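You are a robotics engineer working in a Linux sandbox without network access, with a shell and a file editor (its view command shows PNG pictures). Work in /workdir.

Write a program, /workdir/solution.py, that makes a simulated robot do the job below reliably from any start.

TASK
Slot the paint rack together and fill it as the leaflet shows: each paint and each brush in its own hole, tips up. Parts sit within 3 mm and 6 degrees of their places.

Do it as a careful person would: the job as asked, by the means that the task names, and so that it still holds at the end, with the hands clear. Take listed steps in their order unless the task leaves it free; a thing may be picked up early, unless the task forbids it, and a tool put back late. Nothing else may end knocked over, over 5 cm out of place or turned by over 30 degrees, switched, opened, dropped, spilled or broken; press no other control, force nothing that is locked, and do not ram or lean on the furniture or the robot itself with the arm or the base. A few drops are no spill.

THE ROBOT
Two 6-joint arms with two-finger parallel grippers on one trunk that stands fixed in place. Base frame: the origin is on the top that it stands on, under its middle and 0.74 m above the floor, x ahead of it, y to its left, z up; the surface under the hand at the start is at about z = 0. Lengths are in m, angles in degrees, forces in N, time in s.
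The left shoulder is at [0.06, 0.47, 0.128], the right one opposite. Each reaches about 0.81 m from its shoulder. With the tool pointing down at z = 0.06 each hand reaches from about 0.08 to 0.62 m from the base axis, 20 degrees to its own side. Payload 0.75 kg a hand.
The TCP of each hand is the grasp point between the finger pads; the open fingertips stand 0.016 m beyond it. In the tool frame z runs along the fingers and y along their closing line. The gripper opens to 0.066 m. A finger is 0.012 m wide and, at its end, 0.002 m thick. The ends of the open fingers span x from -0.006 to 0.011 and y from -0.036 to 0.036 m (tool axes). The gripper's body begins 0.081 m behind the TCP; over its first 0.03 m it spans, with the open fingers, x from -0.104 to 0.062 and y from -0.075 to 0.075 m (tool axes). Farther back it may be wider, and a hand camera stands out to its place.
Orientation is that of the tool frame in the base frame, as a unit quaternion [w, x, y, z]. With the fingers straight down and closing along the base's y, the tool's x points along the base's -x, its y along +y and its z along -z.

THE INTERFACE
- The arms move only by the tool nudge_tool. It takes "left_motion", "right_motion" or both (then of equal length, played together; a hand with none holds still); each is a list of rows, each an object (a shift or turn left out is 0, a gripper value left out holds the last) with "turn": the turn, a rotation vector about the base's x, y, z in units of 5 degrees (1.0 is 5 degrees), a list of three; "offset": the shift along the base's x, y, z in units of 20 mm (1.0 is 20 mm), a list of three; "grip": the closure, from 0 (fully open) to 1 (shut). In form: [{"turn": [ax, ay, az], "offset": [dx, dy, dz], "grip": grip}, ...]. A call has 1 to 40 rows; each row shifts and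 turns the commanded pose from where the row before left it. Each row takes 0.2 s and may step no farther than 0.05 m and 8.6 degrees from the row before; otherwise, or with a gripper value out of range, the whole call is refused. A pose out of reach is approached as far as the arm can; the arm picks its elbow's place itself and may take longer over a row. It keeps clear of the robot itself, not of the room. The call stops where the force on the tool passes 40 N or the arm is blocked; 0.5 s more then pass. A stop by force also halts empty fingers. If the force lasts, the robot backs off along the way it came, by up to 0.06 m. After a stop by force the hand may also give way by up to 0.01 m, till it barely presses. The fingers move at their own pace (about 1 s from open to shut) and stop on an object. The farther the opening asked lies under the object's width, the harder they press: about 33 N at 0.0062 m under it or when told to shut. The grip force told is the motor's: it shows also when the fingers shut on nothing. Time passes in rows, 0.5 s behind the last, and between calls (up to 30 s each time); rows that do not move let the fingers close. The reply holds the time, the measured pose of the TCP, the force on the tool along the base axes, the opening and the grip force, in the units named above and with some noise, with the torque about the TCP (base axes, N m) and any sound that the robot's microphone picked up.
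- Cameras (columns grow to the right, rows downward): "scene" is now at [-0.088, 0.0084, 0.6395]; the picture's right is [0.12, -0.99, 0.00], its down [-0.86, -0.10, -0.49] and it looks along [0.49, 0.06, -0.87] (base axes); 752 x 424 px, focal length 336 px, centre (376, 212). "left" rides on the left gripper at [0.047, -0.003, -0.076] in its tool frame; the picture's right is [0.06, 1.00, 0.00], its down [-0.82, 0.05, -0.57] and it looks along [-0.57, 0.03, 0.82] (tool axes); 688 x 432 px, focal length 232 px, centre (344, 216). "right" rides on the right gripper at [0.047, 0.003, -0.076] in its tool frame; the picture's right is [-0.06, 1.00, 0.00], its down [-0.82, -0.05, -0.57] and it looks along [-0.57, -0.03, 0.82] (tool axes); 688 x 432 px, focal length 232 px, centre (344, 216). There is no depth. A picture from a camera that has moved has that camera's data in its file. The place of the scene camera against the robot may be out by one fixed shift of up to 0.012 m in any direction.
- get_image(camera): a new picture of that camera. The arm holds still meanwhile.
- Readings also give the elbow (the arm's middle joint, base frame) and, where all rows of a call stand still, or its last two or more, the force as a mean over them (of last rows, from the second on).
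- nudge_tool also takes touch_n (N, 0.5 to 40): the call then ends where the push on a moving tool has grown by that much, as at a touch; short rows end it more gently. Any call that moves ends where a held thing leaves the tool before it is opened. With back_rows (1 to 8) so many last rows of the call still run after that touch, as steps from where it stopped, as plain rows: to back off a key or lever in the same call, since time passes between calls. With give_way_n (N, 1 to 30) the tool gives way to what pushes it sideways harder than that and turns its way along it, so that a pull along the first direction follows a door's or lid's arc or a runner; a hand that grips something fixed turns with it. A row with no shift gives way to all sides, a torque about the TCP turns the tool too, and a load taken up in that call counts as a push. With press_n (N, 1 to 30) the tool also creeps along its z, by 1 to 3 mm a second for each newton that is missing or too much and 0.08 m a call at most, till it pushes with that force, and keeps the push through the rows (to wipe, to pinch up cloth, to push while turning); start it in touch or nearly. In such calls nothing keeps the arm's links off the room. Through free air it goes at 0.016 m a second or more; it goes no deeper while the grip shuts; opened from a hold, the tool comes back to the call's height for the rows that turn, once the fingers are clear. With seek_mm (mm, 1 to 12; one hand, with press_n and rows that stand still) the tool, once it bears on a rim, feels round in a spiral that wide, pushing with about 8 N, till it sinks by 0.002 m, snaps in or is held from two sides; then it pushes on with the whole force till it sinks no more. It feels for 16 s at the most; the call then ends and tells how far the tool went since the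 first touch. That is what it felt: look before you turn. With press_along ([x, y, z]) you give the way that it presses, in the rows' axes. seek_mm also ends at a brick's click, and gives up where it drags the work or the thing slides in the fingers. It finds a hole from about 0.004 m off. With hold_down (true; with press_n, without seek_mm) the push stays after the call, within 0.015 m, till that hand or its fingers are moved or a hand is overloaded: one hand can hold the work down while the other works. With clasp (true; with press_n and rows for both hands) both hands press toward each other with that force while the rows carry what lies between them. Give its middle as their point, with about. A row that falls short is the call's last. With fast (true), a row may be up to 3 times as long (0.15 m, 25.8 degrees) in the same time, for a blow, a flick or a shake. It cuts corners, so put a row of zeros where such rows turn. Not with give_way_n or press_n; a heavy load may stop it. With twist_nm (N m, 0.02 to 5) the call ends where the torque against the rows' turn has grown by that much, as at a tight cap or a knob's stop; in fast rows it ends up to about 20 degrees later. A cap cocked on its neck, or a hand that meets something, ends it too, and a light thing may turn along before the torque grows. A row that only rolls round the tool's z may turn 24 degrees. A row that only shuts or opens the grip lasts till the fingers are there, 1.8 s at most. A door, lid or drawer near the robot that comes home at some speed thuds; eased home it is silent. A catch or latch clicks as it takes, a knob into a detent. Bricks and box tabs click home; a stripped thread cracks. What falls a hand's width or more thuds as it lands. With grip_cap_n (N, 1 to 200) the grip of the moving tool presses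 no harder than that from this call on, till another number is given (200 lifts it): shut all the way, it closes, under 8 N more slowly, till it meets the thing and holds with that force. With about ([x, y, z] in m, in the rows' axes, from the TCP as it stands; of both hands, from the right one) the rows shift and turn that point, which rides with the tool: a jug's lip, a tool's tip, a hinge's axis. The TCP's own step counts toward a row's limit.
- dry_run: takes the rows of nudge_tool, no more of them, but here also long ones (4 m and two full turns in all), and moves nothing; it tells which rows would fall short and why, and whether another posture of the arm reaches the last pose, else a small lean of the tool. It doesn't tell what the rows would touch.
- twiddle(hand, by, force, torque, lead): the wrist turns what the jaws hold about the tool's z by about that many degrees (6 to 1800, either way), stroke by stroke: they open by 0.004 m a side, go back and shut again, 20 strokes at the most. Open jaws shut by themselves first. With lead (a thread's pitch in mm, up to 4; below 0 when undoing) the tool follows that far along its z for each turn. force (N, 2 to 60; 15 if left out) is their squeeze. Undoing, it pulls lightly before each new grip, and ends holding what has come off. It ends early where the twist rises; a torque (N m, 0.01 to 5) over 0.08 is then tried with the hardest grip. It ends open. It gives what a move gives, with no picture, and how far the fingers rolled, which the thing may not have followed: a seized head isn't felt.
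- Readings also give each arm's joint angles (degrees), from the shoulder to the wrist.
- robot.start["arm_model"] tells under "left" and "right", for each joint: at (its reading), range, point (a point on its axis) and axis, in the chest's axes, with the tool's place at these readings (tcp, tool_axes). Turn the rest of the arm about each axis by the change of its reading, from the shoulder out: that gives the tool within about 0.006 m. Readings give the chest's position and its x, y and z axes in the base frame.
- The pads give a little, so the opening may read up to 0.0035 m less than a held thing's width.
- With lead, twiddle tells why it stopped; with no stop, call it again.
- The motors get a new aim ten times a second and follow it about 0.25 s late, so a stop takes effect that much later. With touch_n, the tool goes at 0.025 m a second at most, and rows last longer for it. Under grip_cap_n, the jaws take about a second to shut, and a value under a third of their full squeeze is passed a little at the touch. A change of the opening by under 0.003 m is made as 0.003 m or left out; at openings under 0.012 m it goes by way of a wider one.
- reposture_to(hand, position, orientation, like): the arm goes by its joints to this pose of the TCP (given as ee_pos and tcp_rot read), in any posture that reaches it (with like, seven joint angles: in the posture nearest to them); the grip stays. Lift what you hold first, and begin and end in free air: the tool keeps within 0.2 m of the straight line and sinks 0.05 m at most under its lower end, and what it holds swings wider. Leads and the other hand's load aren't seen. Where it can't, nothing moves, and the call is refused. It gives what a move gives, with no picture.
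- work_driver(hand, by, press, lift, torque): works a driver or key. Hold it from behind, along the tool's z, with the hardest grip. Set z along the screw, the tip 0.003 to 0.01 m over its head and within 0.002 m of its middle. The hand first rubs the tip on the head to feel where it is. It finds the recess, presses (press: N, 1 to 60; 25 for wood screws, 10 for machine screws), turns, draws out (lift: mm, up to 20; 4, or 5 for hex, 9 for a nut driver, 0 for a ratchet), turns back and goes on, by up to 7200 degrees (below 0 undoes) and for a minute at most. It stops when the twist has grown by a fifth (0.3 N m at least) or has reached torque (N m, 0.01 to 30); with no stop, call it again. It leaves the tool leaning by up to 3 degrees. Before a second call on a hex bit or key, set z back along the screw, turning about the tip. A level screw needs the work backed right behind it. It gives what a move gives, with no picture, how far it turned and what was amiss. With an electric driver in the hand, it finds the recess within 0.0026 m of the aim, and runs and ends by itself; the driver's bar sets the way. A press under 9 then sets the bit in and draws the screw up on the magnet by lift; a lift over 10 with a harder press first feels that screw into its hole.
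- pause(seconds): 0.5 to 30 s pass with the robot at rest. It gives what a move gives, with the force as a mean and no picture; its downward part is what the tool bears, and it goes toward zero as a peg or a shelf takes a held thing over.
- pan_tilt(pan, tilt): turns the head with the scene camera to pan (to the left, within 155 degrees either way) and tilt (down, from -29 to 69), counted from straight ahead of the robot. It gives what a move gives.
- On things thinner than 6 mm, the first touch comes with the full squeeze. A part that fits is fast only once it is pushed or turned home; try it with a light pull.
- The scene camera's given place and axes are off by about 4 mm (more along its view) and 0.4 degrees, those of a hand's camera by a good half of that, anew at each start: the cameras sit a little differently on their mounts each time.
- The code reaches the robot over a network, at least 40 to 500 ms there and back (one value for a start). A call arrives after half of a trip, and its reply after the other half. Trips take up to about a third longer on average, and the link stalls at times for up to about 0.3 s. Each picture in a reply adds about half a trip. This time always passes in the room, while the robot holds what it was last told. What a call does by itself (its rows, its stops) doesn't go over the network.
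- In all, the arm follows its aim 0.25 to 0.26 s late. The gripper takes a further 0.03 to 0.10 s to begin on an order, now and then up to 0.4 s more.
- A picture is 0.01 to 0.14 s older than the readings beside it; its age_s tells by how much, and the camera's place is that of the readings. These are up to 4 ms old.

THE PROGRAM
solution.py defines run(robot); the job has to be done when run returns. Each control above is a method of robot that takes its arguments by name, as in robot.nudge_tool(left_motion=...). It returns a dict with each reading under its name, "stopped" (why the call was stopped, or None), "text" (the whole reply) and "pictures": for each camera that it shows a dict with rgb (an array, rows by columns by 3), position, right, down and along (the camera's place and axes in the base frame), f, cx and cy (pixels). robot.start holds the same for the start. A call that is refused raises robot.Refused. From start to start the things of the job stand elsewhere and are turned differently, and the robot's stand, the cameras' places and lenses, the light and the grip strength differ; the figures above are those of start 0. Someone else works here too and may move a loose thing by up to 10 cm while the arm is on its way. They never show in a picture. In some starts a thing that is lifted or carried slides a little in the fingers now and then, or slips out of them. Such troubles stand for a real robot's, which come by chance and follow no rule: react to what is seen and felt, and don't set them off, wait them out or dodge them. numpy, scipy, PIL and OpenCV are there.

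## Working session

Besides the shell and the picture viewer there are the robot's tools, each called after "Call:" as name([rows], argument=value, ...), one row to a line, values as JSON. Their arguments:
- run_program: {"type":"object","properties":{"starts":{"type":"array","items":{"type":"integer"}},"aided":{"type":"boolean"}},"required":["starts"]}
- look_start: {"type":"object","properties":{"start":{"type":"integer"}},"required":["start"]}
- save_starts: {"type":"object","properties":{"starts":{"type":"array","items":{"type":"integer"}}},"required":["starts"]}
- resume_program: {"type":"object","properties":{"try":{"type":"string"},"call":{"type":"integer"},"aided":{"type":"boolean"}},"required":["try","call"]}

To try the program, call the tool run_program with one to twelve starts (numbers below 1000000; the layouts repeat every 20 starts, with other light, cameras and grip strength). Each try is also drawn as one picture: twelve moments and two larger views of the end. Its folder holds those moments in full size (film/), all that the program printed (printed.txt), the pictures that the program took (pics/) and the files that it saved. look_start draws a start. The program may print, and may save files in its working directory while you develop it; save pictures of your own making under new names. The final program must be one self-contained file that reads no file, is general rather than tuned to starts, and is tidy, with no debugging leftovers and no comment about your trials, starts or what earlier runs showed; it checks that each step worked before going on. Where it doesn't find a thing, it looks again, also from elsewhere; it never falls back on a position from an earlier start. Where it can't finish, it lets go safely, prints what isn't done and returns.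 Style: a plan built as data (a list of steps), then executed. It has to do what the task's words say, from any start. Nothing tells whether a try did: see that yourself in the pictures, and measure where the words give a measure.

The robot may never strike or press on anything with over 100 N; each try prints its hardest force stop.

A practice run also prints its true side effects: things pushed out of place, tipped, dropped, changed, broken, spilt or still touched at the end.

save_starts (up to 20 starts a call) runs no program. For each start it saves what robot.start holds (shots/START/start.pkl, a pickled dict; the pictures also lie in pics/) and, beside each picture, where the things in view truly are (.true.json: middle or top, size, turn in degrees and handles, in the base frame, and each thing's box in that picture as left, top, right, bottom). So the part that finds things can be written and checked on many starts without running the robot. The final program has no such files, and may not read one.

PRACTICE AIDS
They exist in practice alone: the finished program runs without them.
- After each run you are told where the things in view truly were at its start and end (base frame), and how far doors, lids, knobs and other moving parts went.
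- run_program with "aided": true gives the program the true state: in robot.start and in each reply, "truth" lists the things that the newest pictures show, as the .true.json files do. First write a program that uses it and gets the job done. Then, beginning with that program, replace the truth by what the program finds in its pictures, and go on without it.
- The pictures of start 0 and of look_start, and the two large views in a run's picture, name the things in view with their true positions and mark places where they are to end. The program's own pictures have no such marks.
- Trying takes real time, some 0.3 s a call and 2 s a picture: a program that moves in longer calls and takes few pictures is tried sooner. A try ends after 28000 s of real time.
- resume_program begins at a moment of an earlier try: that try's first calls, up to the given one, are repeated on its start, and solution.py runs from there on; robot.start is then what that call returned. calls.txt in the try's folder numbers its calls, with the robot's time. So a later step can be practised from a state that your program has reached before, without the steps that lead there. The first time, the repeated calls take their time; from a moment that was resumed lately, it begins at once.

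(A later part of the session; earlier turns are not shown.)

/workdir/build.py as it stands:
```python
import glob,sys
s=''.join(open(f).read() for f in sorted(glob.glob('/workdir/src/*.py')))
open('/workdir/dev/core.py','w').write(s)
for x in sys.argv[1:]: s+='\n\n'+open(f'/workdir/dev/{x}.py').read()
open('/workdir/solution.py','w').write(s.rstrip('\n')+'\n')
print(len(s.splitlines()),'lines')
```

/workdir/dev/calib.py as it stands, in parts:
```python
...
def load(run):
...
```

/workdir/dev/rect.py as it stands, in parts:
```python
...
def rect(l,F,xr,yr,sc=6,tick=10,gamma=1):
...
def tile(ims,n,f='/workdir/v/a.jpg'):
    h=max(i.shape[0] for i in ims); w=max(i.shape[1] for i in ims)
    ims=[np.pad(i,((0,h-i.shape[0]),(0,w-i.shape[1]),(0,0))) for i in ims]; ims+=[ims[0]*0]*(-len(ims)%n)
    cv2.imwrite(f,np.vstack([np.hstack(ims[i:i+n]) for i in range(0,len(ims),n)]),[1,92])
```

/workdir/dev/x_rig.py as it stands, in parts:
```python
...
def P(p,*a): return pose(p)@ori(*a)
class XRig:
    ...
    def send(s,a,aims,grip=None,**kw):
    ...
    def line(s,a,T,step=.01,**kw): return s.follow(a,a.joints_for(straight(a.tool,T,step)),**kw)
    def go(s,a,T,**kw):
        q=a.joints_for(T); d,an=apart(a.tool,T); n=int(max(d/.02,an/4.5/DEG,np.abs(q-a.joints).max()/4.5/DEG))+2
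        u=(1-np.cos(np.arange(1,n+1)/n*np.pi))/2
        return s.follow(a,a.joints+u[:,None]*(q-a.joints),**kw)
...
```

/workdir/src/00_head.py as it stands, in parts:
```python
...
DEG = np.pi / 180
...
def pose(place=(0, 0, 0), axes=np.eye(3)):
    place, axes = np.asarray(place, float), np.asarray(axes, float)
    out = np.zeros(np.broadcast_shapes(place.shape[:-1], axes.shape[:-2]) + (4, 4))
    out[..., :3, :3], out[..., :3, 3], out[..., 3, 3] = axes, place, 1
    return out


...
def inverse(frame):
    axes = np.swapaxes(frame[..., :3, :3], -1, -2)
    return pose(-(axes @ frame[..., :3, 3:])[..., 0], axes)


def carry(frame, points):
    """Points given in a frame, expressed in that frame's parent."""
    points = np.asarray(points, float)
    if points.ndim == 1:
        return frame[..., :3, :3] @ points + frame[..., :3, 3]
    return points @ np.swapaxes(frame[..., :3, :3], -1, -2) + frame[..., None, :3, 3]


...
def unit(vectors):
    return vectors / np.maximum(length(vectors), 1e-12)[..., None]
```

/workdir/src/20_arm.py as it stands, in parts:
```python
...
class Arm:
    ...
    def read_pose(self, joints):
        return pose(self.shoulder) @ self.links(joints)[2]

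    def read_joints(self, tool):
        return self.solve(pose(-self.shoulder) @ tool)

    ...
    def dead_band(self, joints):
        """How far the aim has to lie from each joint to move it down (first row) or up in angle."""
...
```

View /workdir/v/a.jpg

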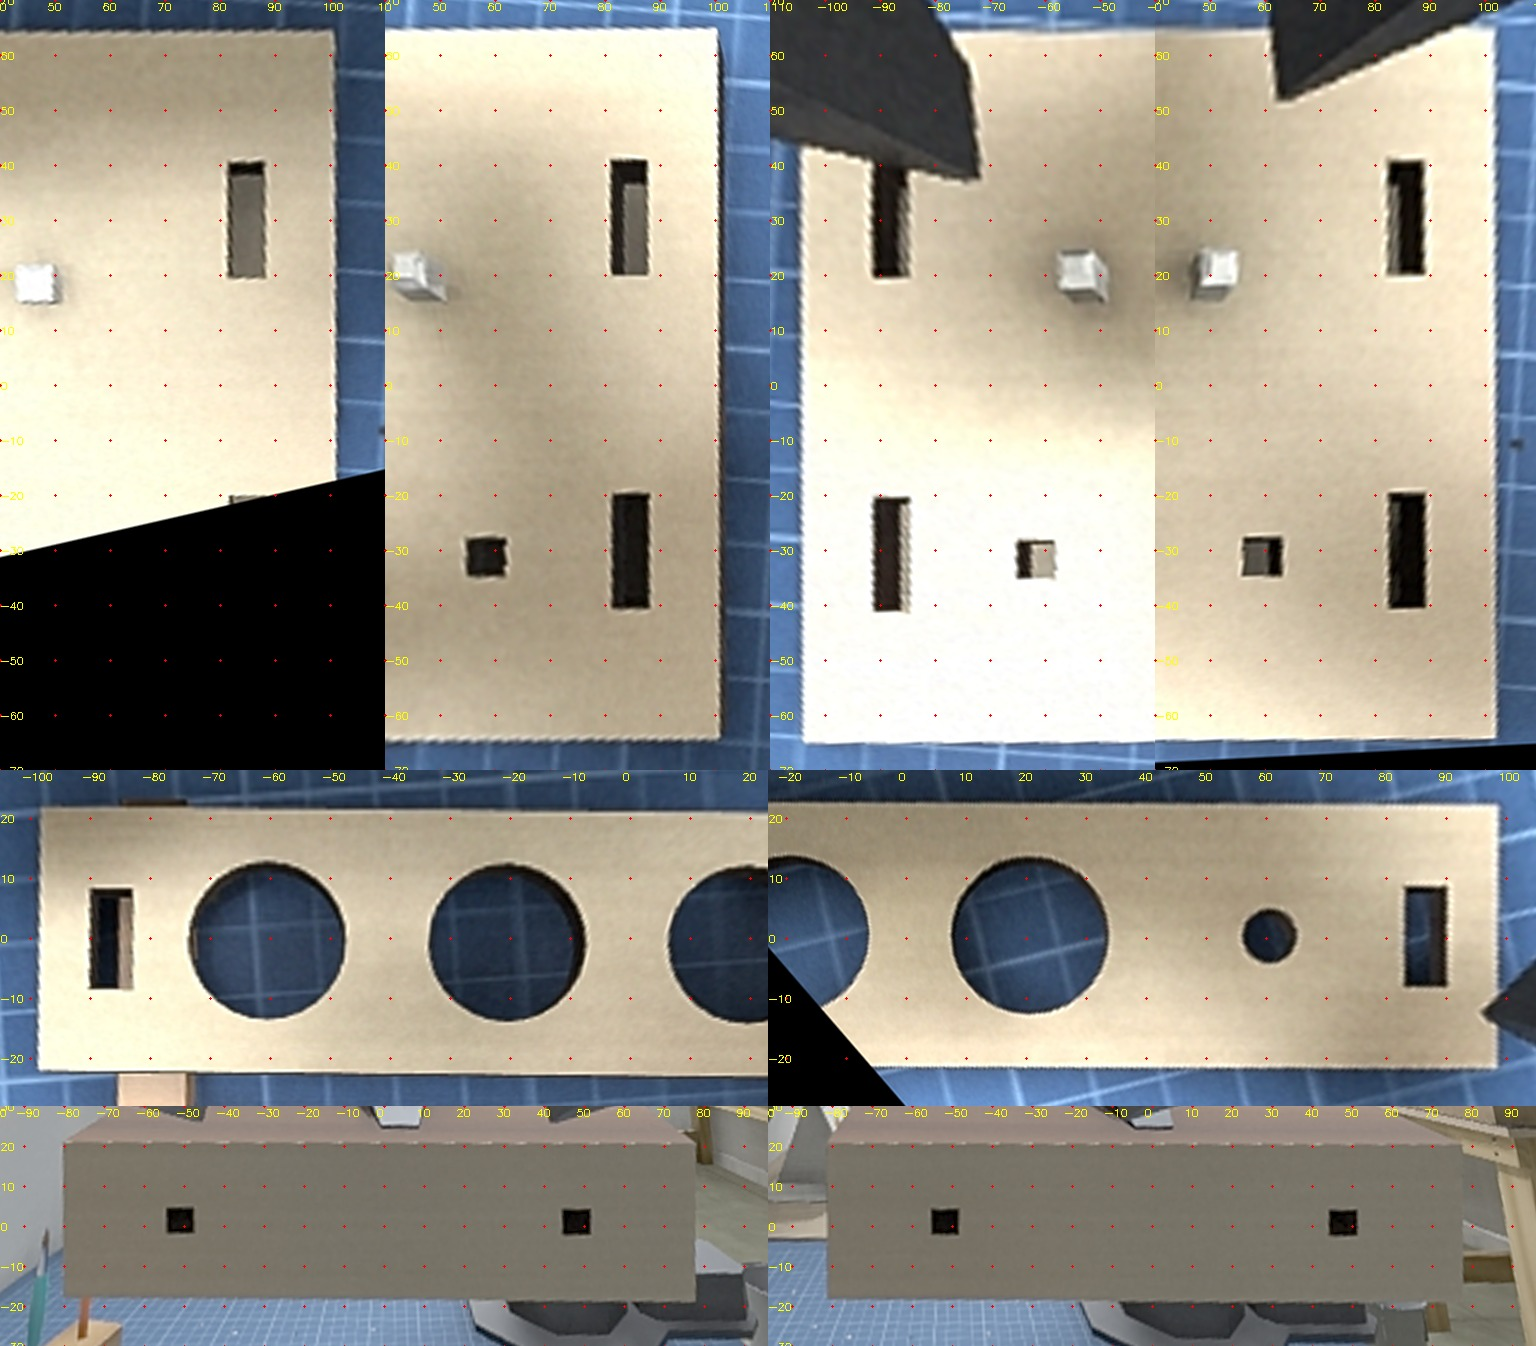

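```bash
cd /workdir
cat > t1.py <<'E'
from dev.rect import *
L=pickle.load(open('runs/009_start7/log.pkl','rb'))
def facing(l,x,y):
    d=cam(l)[:3,3]-[x,y,0]; d[2]=0; d=unit(d); return pose([x,y,0],np.array([np.cross(Z,d),Z,d]).T)
a=np.hstack([rect(L[27],facing(L[27],.225,-.124),(-25,25),(-20,160),5),rect(L[23],facing(L[23],.516,-.354),(-25,25),(-20,160),5),rect(L[24],facing(L[24],.524,-.303),(-25,25),(-20,160),5),rect(L[30],facing(L[30],.235,.354),(-25,25),(-20,160),5)])
b=np.vstack([L[i]['pic']['rgb'][::-1,::-1,::-1] for i in (28,29)]); b=np.pad(b,((0,36),(0,0),(0,0)))
c=np.hstack([L[i]['pic']['rgb'][::-1,::-1,::-1] for i in (34,39)]); c=np.pad(c,((0,0),(0,312),(0,0)))
cv2.imwrite('v/a.jpg',np.vstack([np.hstack([a,b]),c]),[1,92])
E
python3 t1.py
```

```text
(no output)
```

View /workdir/v/a.jpg

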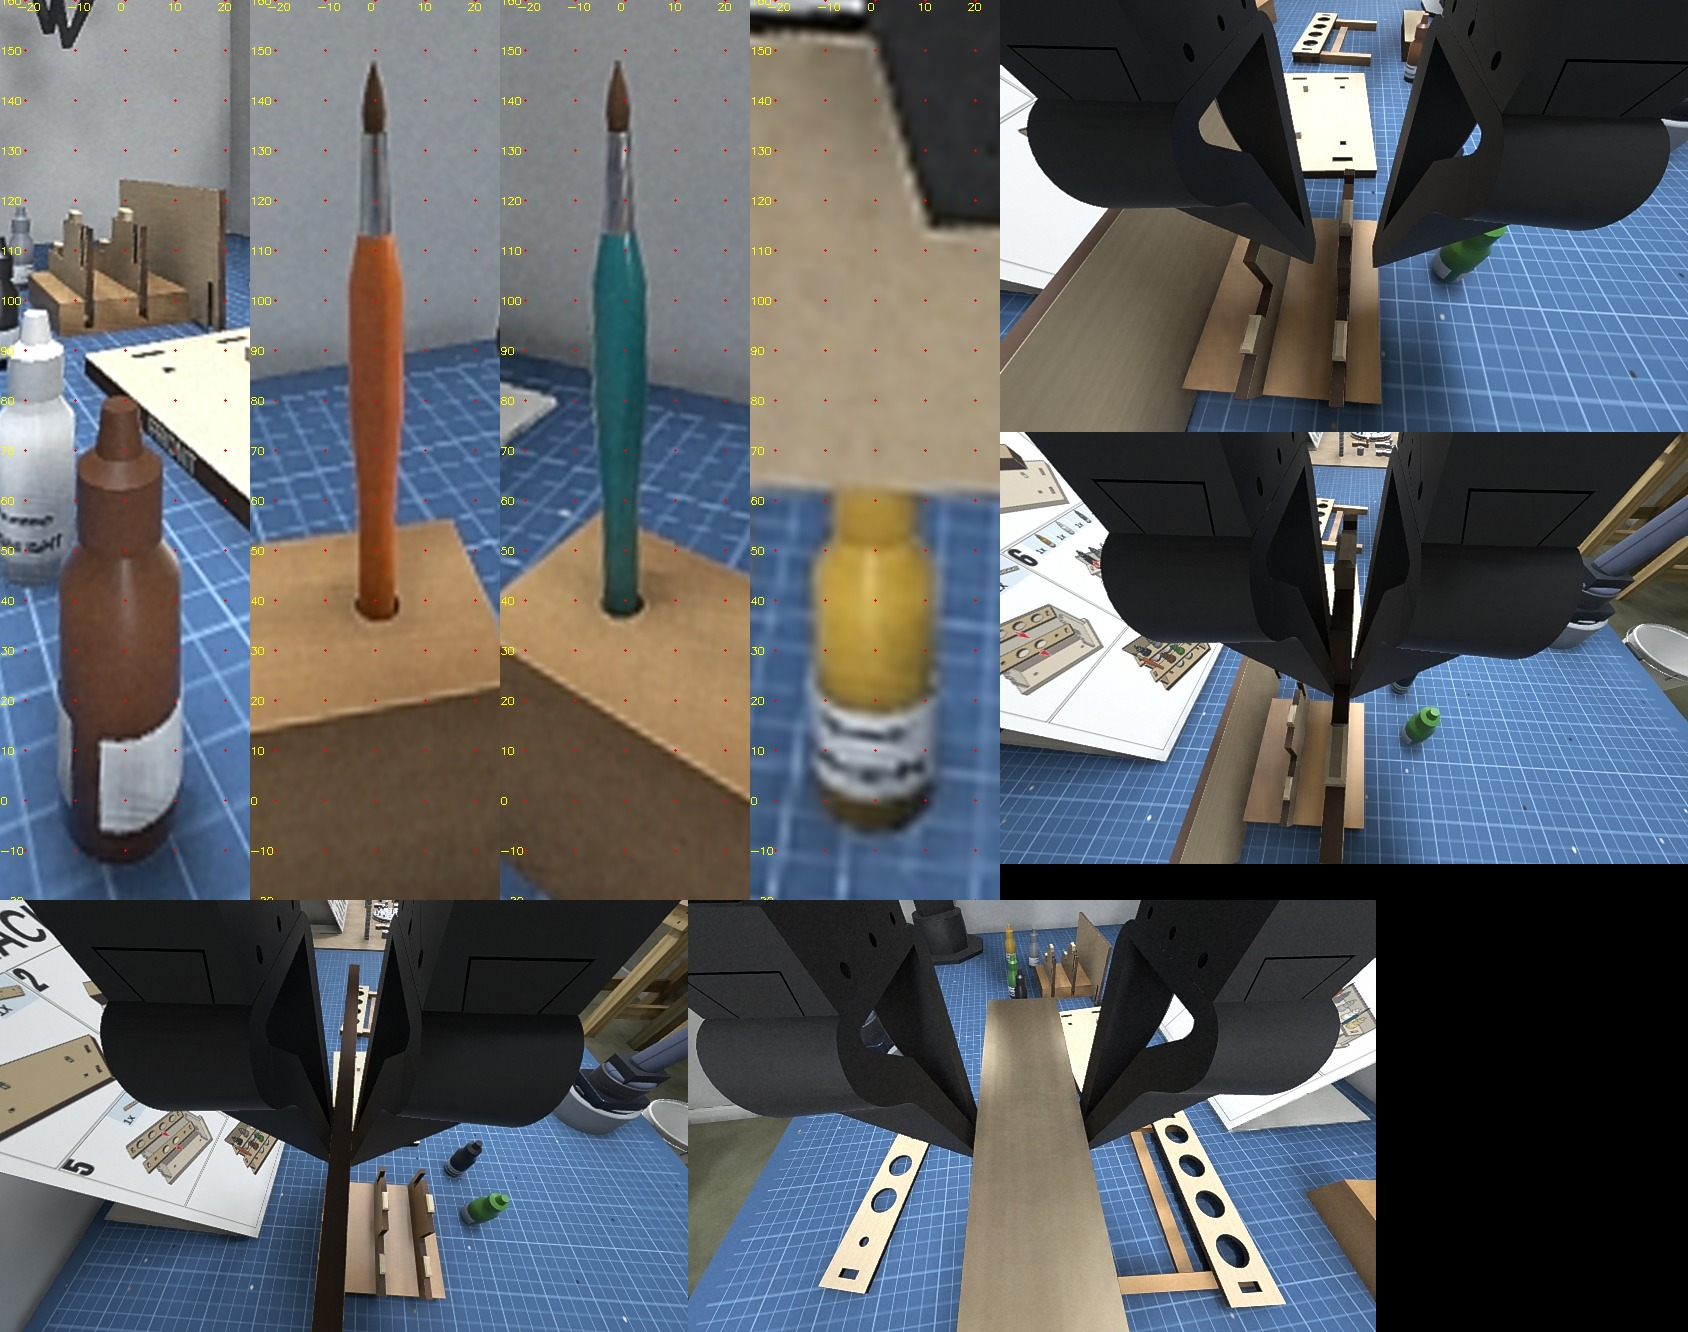

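```bash
cd /workdir
cat > t1.py <<'E'
from dev.rect import *
L=pickle.load(open('runs/009_start7/log.pkl','rb'))
H=[l for l in L if l['tag']=='hand' and l['cam']=='left']
def F(l,a): return l['tool']['right']@pose([0,0,0],np.array([a,-Z,np.cross(a,-Z)]).T)
for l in H: print(np.round(carry(inverse(l['tool']['right']),cam(l)[:3,3]),3))
tile([rect(H[i],F(H[i],a),(-130,130),(-30,270),2.2,20,.55) for i,a in ((0,Y),(2,X),(4,Y),(7,Y),(8,unit(X+Y)),(11,Y))],3)
E
python3 t1.py
```

```text
[ 0.277 -0.001 -0.181]
[ 0.201  0.197 -0.177]
[ 0.003  0.284 -0.179]
[-0.198  0.205 -0.172]
[-0.284  0.005 -0.18 ]
[-0.203 -0.194 -0.188]
[-0.006 -0.279 -0.184]
[ 0.278 -0.002 -0.175]
[ 0.199  0.192 -0.179]
[ 0.003  0.278 -0.179]
[-0.193  0.201 -0.171]
[-0.278  0.007 -0.179]
[-0.2   -0.189 -0.182]
[-0.007 -0.273 -0.177]
```

View /workdir/v/a.jpg

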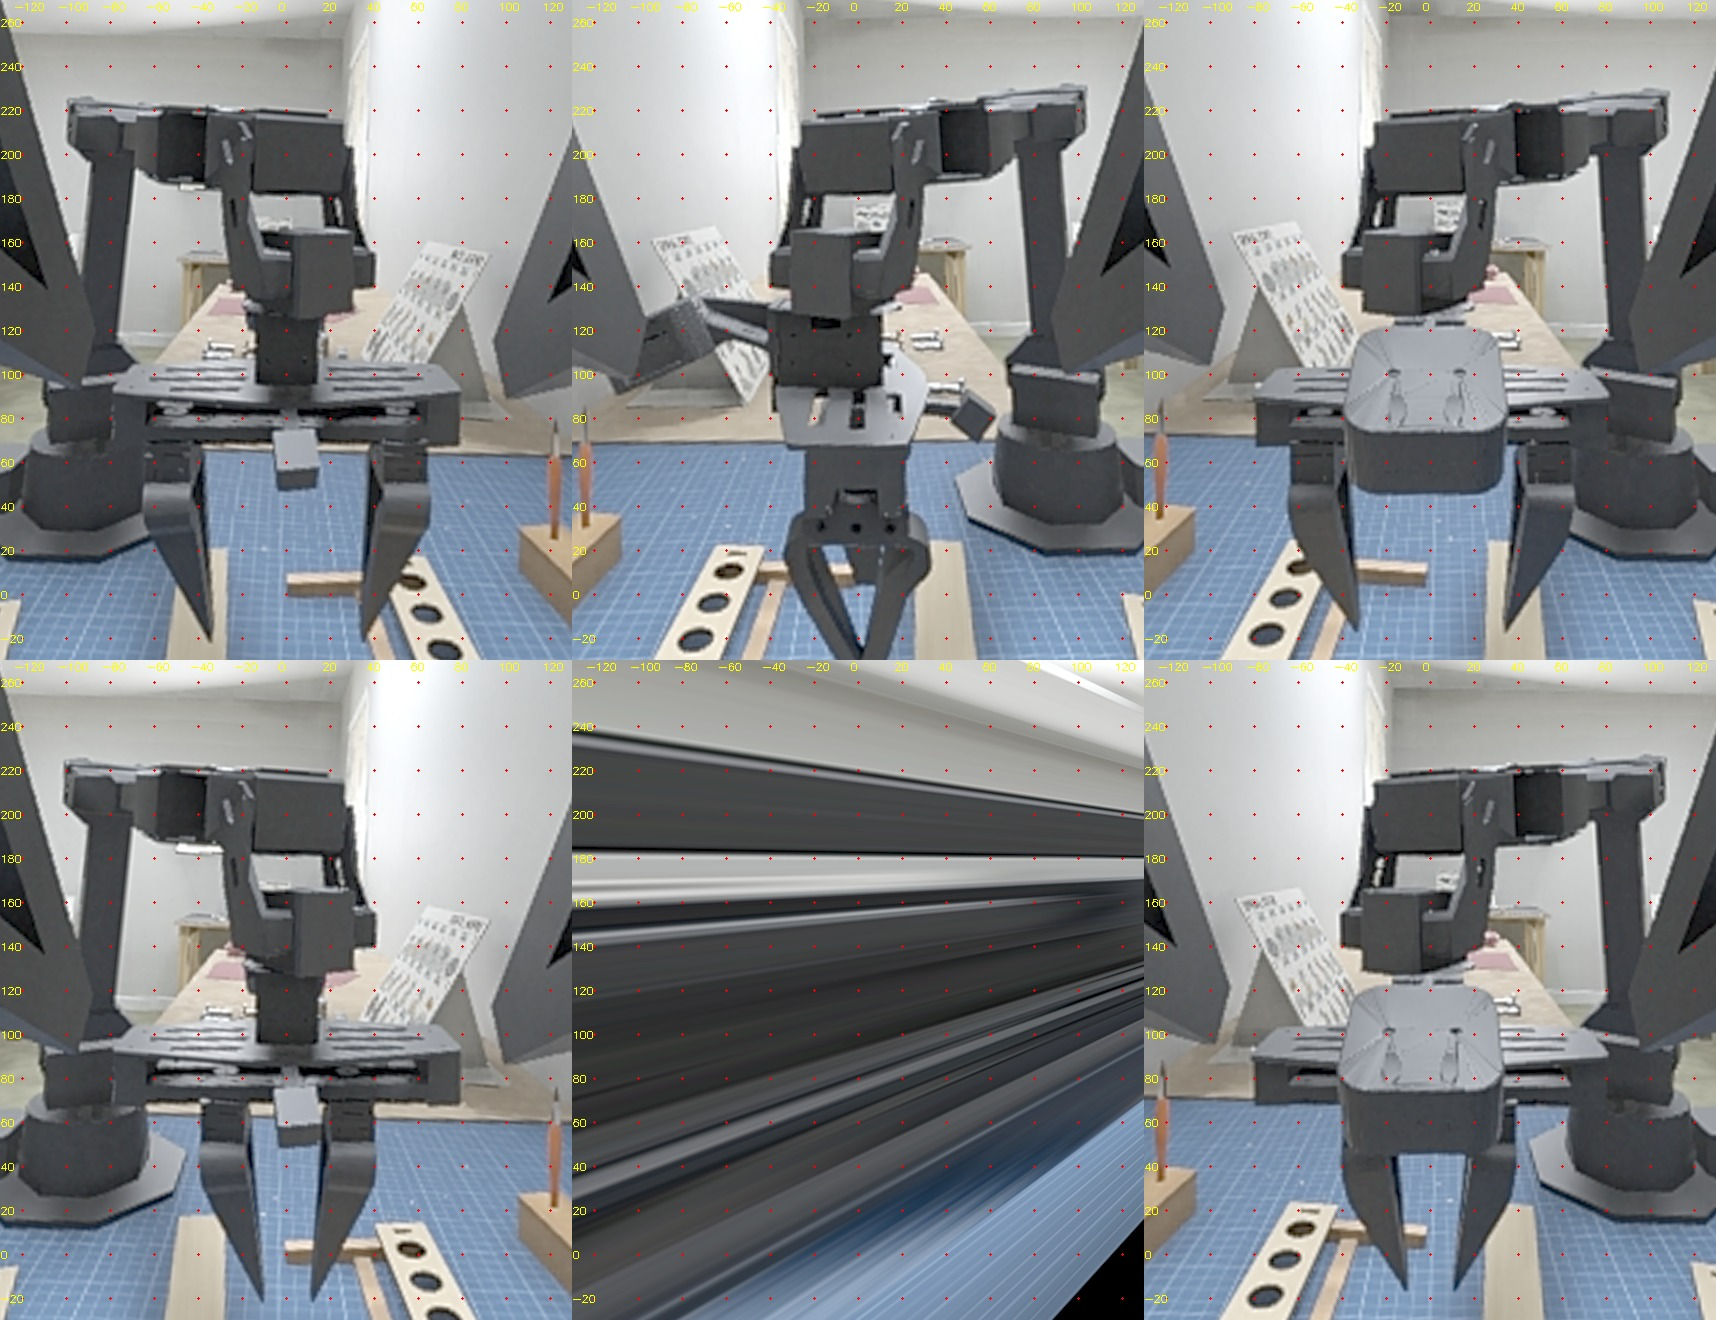

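```bash
cd /workdir
cat > dev/x_jit.py <<'E'
def run(robot):
    s=XRig(robot); a=s.R
    s.go(s.L,P([.33,.33,.25])); s.go(a,P([.3,-.05,.16],30)); s.line(a,P([.3,-.05,.11],30))
    def J(dq,tag,n=1,**kw):
        q0=a.joints; T0=a.tool; c=a.read_joints(a.aim)
        r=s.send(a,[a.read_pose(c+np.array(dq)*DEG*(i+1)/n) for i in range(n)],**kw)
        print(tag,np.round((a.joints-q0)/DEG,2),np.round((a.tool-T0)[:3,3]*1000,1),'lead',np.round((a.read_joints(a.aim)-a.joints)/DEG,2),a.force)
    def centre():
        lo,hi=a.dead_band(a.joints); J((a.joints+(lo+hi)/2-a.read_joints(a.aim))/DEG,'centre')
    centre()
    for i in range(6): J([0,.002,0,0,0,0],'tiny')
    for i in range(6): J([0,.1*(-1)**i,0,0,0,0],'small')
    for i in range(4): J([0,.1*(-1)**i,0,0,0,0],'small10',10)
    for i in range(10): J([0,.3,0,0,0,0],'shoulder')
    centre()
    for i in range(8): J([0,0,0,0,.15,0],'bend')
    centre()
    for i in range(8): J([.08,0,0,0,0,0],'waist')
    print('\n'*3000)
E
python3 build.py x_rig x_jit
```

```text
435 lines
```

Call:
run_program(starts=[19], aided=true)

```text
start 19: the program ran to its end; ended at 52 s after 48 calls; force stops 0; side effects: none; picture: runs/010_start19/film.png
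truly, at the start (base frame, m): slotted rack base middle [0.327, -0.025, 0.011], turned -67.0 degrees; riser block middle [0.055, -0.183, 0.015], turned -34.0 degrees; stepped side panel middle [0.371, 0.22, 0.046], turned -180.0 degrees; stepped side panel middle [0.329, 0.22, 0.046], turned -180.0 degrees; notched back panel middle [0.413, 0.22, 0.055], turned -90.0 degrees; upper hole plate middle [0.309, -0.287, 0.017], turned -75.0 degrees; lower hole plate middle [0.233, -0.307, 0.017], turned -75.0 degrees; black paint dropper middle [0.16, 0.34, 0.04], turned -30.0 degrees; grey paint dropper middle [0.182, 0.064, 0.04], turned -12.0 degrees; white paint dropper middle [0.341, 0.322, 0.04], turned -132.0 degrees; yellow paint dropper middle [0.213, 0.146, 0.04], turned -160.0 degrees; brown paint dropper middle [0.143, 0.267, 0.04], turned 39.0 degrees; green paint dropper middle [0.36, 0.377, 0.04], turned -121.0 degrees; short orange brush middle [0.521, -0.35, 0.074], turned -84.0 degrees; short teal brush middle [0.515, -0.298, 0.074], turned -84.0 degrees; leaflet middle [0.577, -0.016, 0.133], turned -95.0 degrees
truly, at the end (base frame, m): slotted rack base middle [0.327, -0.025, 0.011], turned -67.0 degrees; riser block middle [0.055, -0.183, 0.015], turned -34.0 degrees; stepped side panel middle [0.371, 0.22, 0.046], turned -180.0 degrees; stepped side panel middle [0.329, 0.22, 0.046], turned -180.0 degrees; notched back panel middle [0.413, 0.22, 0.055], turned -90.0 degrees; upper hole plate middle [0.309, -0.287, 0.017], turned -75.0 degrees; lower hole plate middle [0.233, -0.307, 0.017], turned -75.0 degrees; black paint dropper middle [0.16, 0.34, 0.04], turned -30.0 degrees; grey paint dropper middle [0.182, 0.064, 0.04], turned -12.0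 degrees; white paint dropper middle [0.341, 0.322, 0.04], turned -132.0 degrees; yellow paint dropper middle [0.213, 0.146, 0.04], turned -160.0 degrees; brown paint dropper middle [0.143, 0.267, 0.04], turned 39.0 degrees; green paint dropper middle [0.36, 0.377, 0.04], turned -121.0 degrees; ribbed parts rest middle [0.271, -0.297, 0.007], turned -75.0 degrees; slotted parts holder middle [0.371, 0.22, 0.013], turned -90.0 degrees; leaflet middle [0.577, -0.016, 0.133], turned -95.0 degrees
```

```bash
cd /workdir; grep . runs/010*/printed.txt
```

```text
centre [-0.   -0.3   0.08  0.41 -0.02 -0.2 ] [-1.3  0.5  2.1] lead [ 0.   -0.65 -0.48 -0.41 -0.03  0.2 ] [ 5.9 10.5 -2.5]
tiny [-0.03 -0.05  0.02  0.08 -0.02 -0.01] [-0.1  0.   0.3] lead [ 0.03 -0.6  -0.5  -0.49 -0.02  0.21] [ 5.5 11.5 -1.7]
tiny [-0.03 -0.02  0.    0.03  0.01  0.02] [ 0.1 -0.1  0.2] lead [ 0.06 -0.58 -0.51 -0.52 -0.03  0.19] [ 6.4 10.1 -1.3]
tiny [-0.01  0.   -0.   -0.   -0.   -0.  ] [ 0.1 -0.   0. ] lead [ 0.07 -0.58 -0.5  -0.52 -0.03  0.19] [ 5.3  9.9 -1.6]
tiny [ 0.01 -0.05  0.02 -0.02 -0.02  0.  ] [ 0.  -0.   0.3] lead [ 0.06 -0.53 -0.52 -0.5  -0.01  0.19] [ 5.2 10.4 -2. ]
tiny [-0.   -0.02  0.03 -0.   -0.05 -0.  ] [0. 0. 0.] lead [ 0.07 -0.51 -0.56 -0.5   0.04  0.19] [ 4.9  9.  -1.9]
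tiny [-0.   -0.04  0.04  0.   -0.02 -0.  ] [-0.1 -0.1  0.1] lead [ 0.07 -0.46 -0.6  -0.5   0.06  0.19] [ 5.   8.7 -2.5]
small [-0.03 -0.04 -0.    0.03  0.02 -0.01] [ 0.1 -0.1  0.3] lead [ 0.09 -0.32 -0.59 -0.53  0.04  0.2 ] [ 7.4 11.3  0.6]
small [-0.   -0.01 -0.    0.    0.    0.  ] [0.  0.  0.1] lead [ 0.09 -0.42 -0.59 -0.53  0.04  0.2 ] [ 8.  12.5  1.2]
small [-0.   -0.04  0.03 -0.   -0.   -0.  ] [-0.  -0.1  0.2] lead [ 0.1  -0.28 -0.62 -0.53  0.04  0.2 ] [ 6.  10.9  1.7]
small [-0.06 -0.01  0.   -0.02 -0.01 -0.12] [ 0.5 -0.3  0.1] lead [ 0.16 -0.36 -0.62 -0.51  0.05  0.32] [ 3.4  7.3 -0.6]
small [ 0.01  0.01 -0.01  0.   -0.09  0.  ] [ 0.1  0.3 -0. ] lead [ 0.15 -0.27 -0.61 -0.51  0.14  0.32] [ 7.1 11.7  0.4]
small [-0.   -0.03  0.05 -0.   -0.02 -0.  ] [-0.  -0.2 -0. ] lead [ 0.16 -0.34 -0.67 -0.51  0.16  0.32] [ 4.8  8.5 -1.7]
small10 [-0.   -0.07  0.01  0.02 -0.04 -0.  ] [0.  0.1 0.5] lead [ 0.16 -0.18 -0.68 -0.53  0.2   0.32] [ 3.1  5.8 -0.4]
small10 [-0.02 -0.04 -0.02 -0.01  0.02 -0.  ] [ 0.2 -0.1  0.4] lead [ 0.18 -0.24 -0.66 -0.53  0.19  0.33] [ 1.5  2.9 -1.7]
small10 [-0.01 -0.03 -0.03  0.01  0.03  0.03] [0.  0.  0.4] lead [ 0.19 -0.11 -0.63 -0.54  0.16  0.3 ] [ 4.6  8.  -0.5]
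small10 [ 0.   -0.08  0.06  0.    0.01  0.  ] [-0.2 -0.3  0.4] lead [ 0.18 -0.13 -0.7  -0.54  0.15  0.3 ] [ 1.4  2.5 -2.1]
shoulder [-0.   -0.01  0.02 -0.   -0.18 -0.  ] [ 0.3  0.5 -0. ] lead [ 0.19  0.18 -0.71 -0.54  0.33  0.3 ] [ 5.9 11.2  2. ]
shoulder [-0.01 -0.01  0.01  0.08  0.1  -0.04] [-0.3 -0.2  0. ] lead [ 0.2   0.49 -0.72 -0.61  0.22  0.34] [1.1 2.4 1.3]
shoulder [-0.01  0.    0.01  0.   -0.09 -0.04] [ 0.2  0.2 -0.1] lead [ 0.21  0.78 -0.73 -0.61  0.32  0.38] [-2.4 -1.5  0.5]
shoulder [-0.01  0.07  0.01  0.01  0.06 -0.  ] [-0.1 -0.3 -0.7] lead [ 0.22  1.01 -0.74 -0.63  0.26  0.39] [-2.  -2.9  2.2]
shoulder [ 0.03  0.38  0.    0.1   0.01 -0.  ] [-0.5  0.2 -3.2] lead [ 0.19  0.93 -0.74 -0.73  0.25  0.39] [-3.1 -5.6  2.1]
shoulder [-0.03  0.12 -0.01 -0.03 -0.02 -0.01] [ 0.3 -0.1 -1. ] lead [ 0.22  1.11 -0.74 -0.7   0.26  0.39] [-1.8 -3.1  2.7]
shoulder [ 0.03  0.69 -0.   -0.01  0.22 -0.02] [-0.6 -0.7 -5.8] lead [ 0.19  0.72 -0.74 -0.68  0.04  0.42] [ -7.5 -10.3  -2.1]
shoulder [-0.    0.01 -0.01 -0.   -0.01 -0.  ] [0.1 0.1 0. ] lead [ 0.2   1.01 -0.73 -0.68  0.05  0.42] [-2.6 -4.3  1. ]
shoulder [-0.02  0.28 -0.03  0.01 -0.13 -0.01] [ 0.3  0.4 -2.2] lead [ 0.22  1.03 -0.69 -0.69  0.18  0.43] [-0.7 -1.6  2.3]
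shoulder [ 0.02  0.63  0.05 -0.    0.32  0.  ] [-0.9 -1.2 -5.4] lead [ 0.19  0.71 -0.74 -0.69 -0.14  0.42] [ -5.7 -10.9  -2.1]
centre [-0.09 -0.08 -0.05  0.43 -0.1  -0.27] [-0.3  0.9  0.9] lead [ 0.09 -0.88 -0.35 -0.43  0.05  0.27] [ 6.3 12.7 -2.2]
bend [-0.   -0.14  0.02  0.02 -0.01 -0.  ] [-0.   0.   1.1] lead [ 0.09 -0.74 -0.37 -0.45  0.2   0.27] [ 5.9 10.6 -2. ]
bend [ 0.   -0.04  0.02 -0.    0.34  0.  ] [-0.6 -1.1  0.3] lead [ 0.09 -0.7  -0.39 -0.44  0.02  0.27] [ 3.5  5.6 -3.2]
bend [-0.01 -0.05  0.02 -0.02 -0.02 -0.  ] [ 0.1 -0.1  0.3] lead [ 0.1  -0.65 -0.41 -0.42  0.18  0.27] [ 5.2  8.9 -1. ]
bend [ 0.   -0.05  0.07  0.01  0.02 -0.03] [-0.2 -0.3  0.1] lead [ 0.1  -0.59 -0.48 -0.43  0.31  0.3 ] [ 8.1 14.7  0.4]
bend [ 0.01 -0.04  0.01 -0.02  0.09  0.01] [-0.2 -0.3  0.3] lead [ 0.08 -0.55 -0.49 -0.41  0.38  0.29] [ 6.9 11.5 -2. ]
bend [-0.   -0.05  0.05 -0.   -0.01 -0.  ] [-0.  -0.2  0.2] lead [ 0.09 -0.5  -0.54 -0.41  0.54  0.29] [ 8.6 14.7 -1.2]
bend [-0.21 -0.    0.02  0.31  0.4  -0.29] [-0.2 -1.6 -0. ] lead [ 0.3  -0.5  -0.57 -0.72  0.29  0.58] [ 5.9 10.9 -2.7]
bend [ 0.   -0.04  0.    0.    0.06  0.  ] [-0.1 -0.2  0.3] lead [ 0.29 -0.46 -0.57 -0.72  0.37  0.58] [ 6.  11.3 -1.9]
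centre [-0.13 -0.55  0.19  0.48 -0.07 -0.39] [-0.7 -0.1  3.6] lead [ 0.13 -0.41 -0.59 -0.48  0.02  0.39] [ 7.3 12.7 -0.1]
waist [-0.04 -0.05  0.02  0.02 -0.02  0.03] [ 0.2 -0.1  0.3] lead [ 0.24 -0.36 -0.61 -0.51  0.04  0.36] [ 4.3  8.  -1.2]
waist [-0.   -0.01 -0.    0.    0.    0.  ] [0.  0.  0.1] lead [ 0.32 -0.35 -0.61 -0.51  0.04  0.36] [ 6.8 11.5  0.2]
waist [ 0.01 -0.01  0.   -0.01  0.01  0.08] [-0.1  0.   0.1] lead [ 0.39 -0.34 -0.61 -0.5   0.03  0.28] [ 6.4  9.1 -0.8]
waist [-0.02 -0.02 -0.02 -0.01  0.   -0.01] [ 0.2 -0.   0.3] lead [ 0.49 -0.32 -0.59 -0.49  0.03  0.29] [5.6 9.3 0.2]
waist [ 0.14 -0.02  0.03  0.02 -0.09  0.11] [-0.9  0.7  0. ] lead [ 0.43 -0.3  -0.62 -0.51  0.12  0.18] [ 6.4  8.9 -1.7]
waist [ 0.09 -0.04 -0.   -0.01 -0.01 -0.12] [-0.6  0.4  0.4] lead [ 0.42 -0.26 -0.62 -0.5   0.13  0.3 ] [ 5.8  9.9 -0.5]
waist [ 0.11 -0.    0.02  0.    0.01 -0.  ] [-0.8  0.4 -0.1] lead [ 0.39 -0.26 -0.64 -0.5   0.12  0.3 ] [ 2.4  4.1 -2.8]
waist [ 0.01 -0.01  0.    0.    0.01  0.  ] [-0.1  0.   0.1] lead [ 0.47 -0.25 -0.64 -0.5   0.12  0.3 ] [ 2.4  4.2 -2.9]
```

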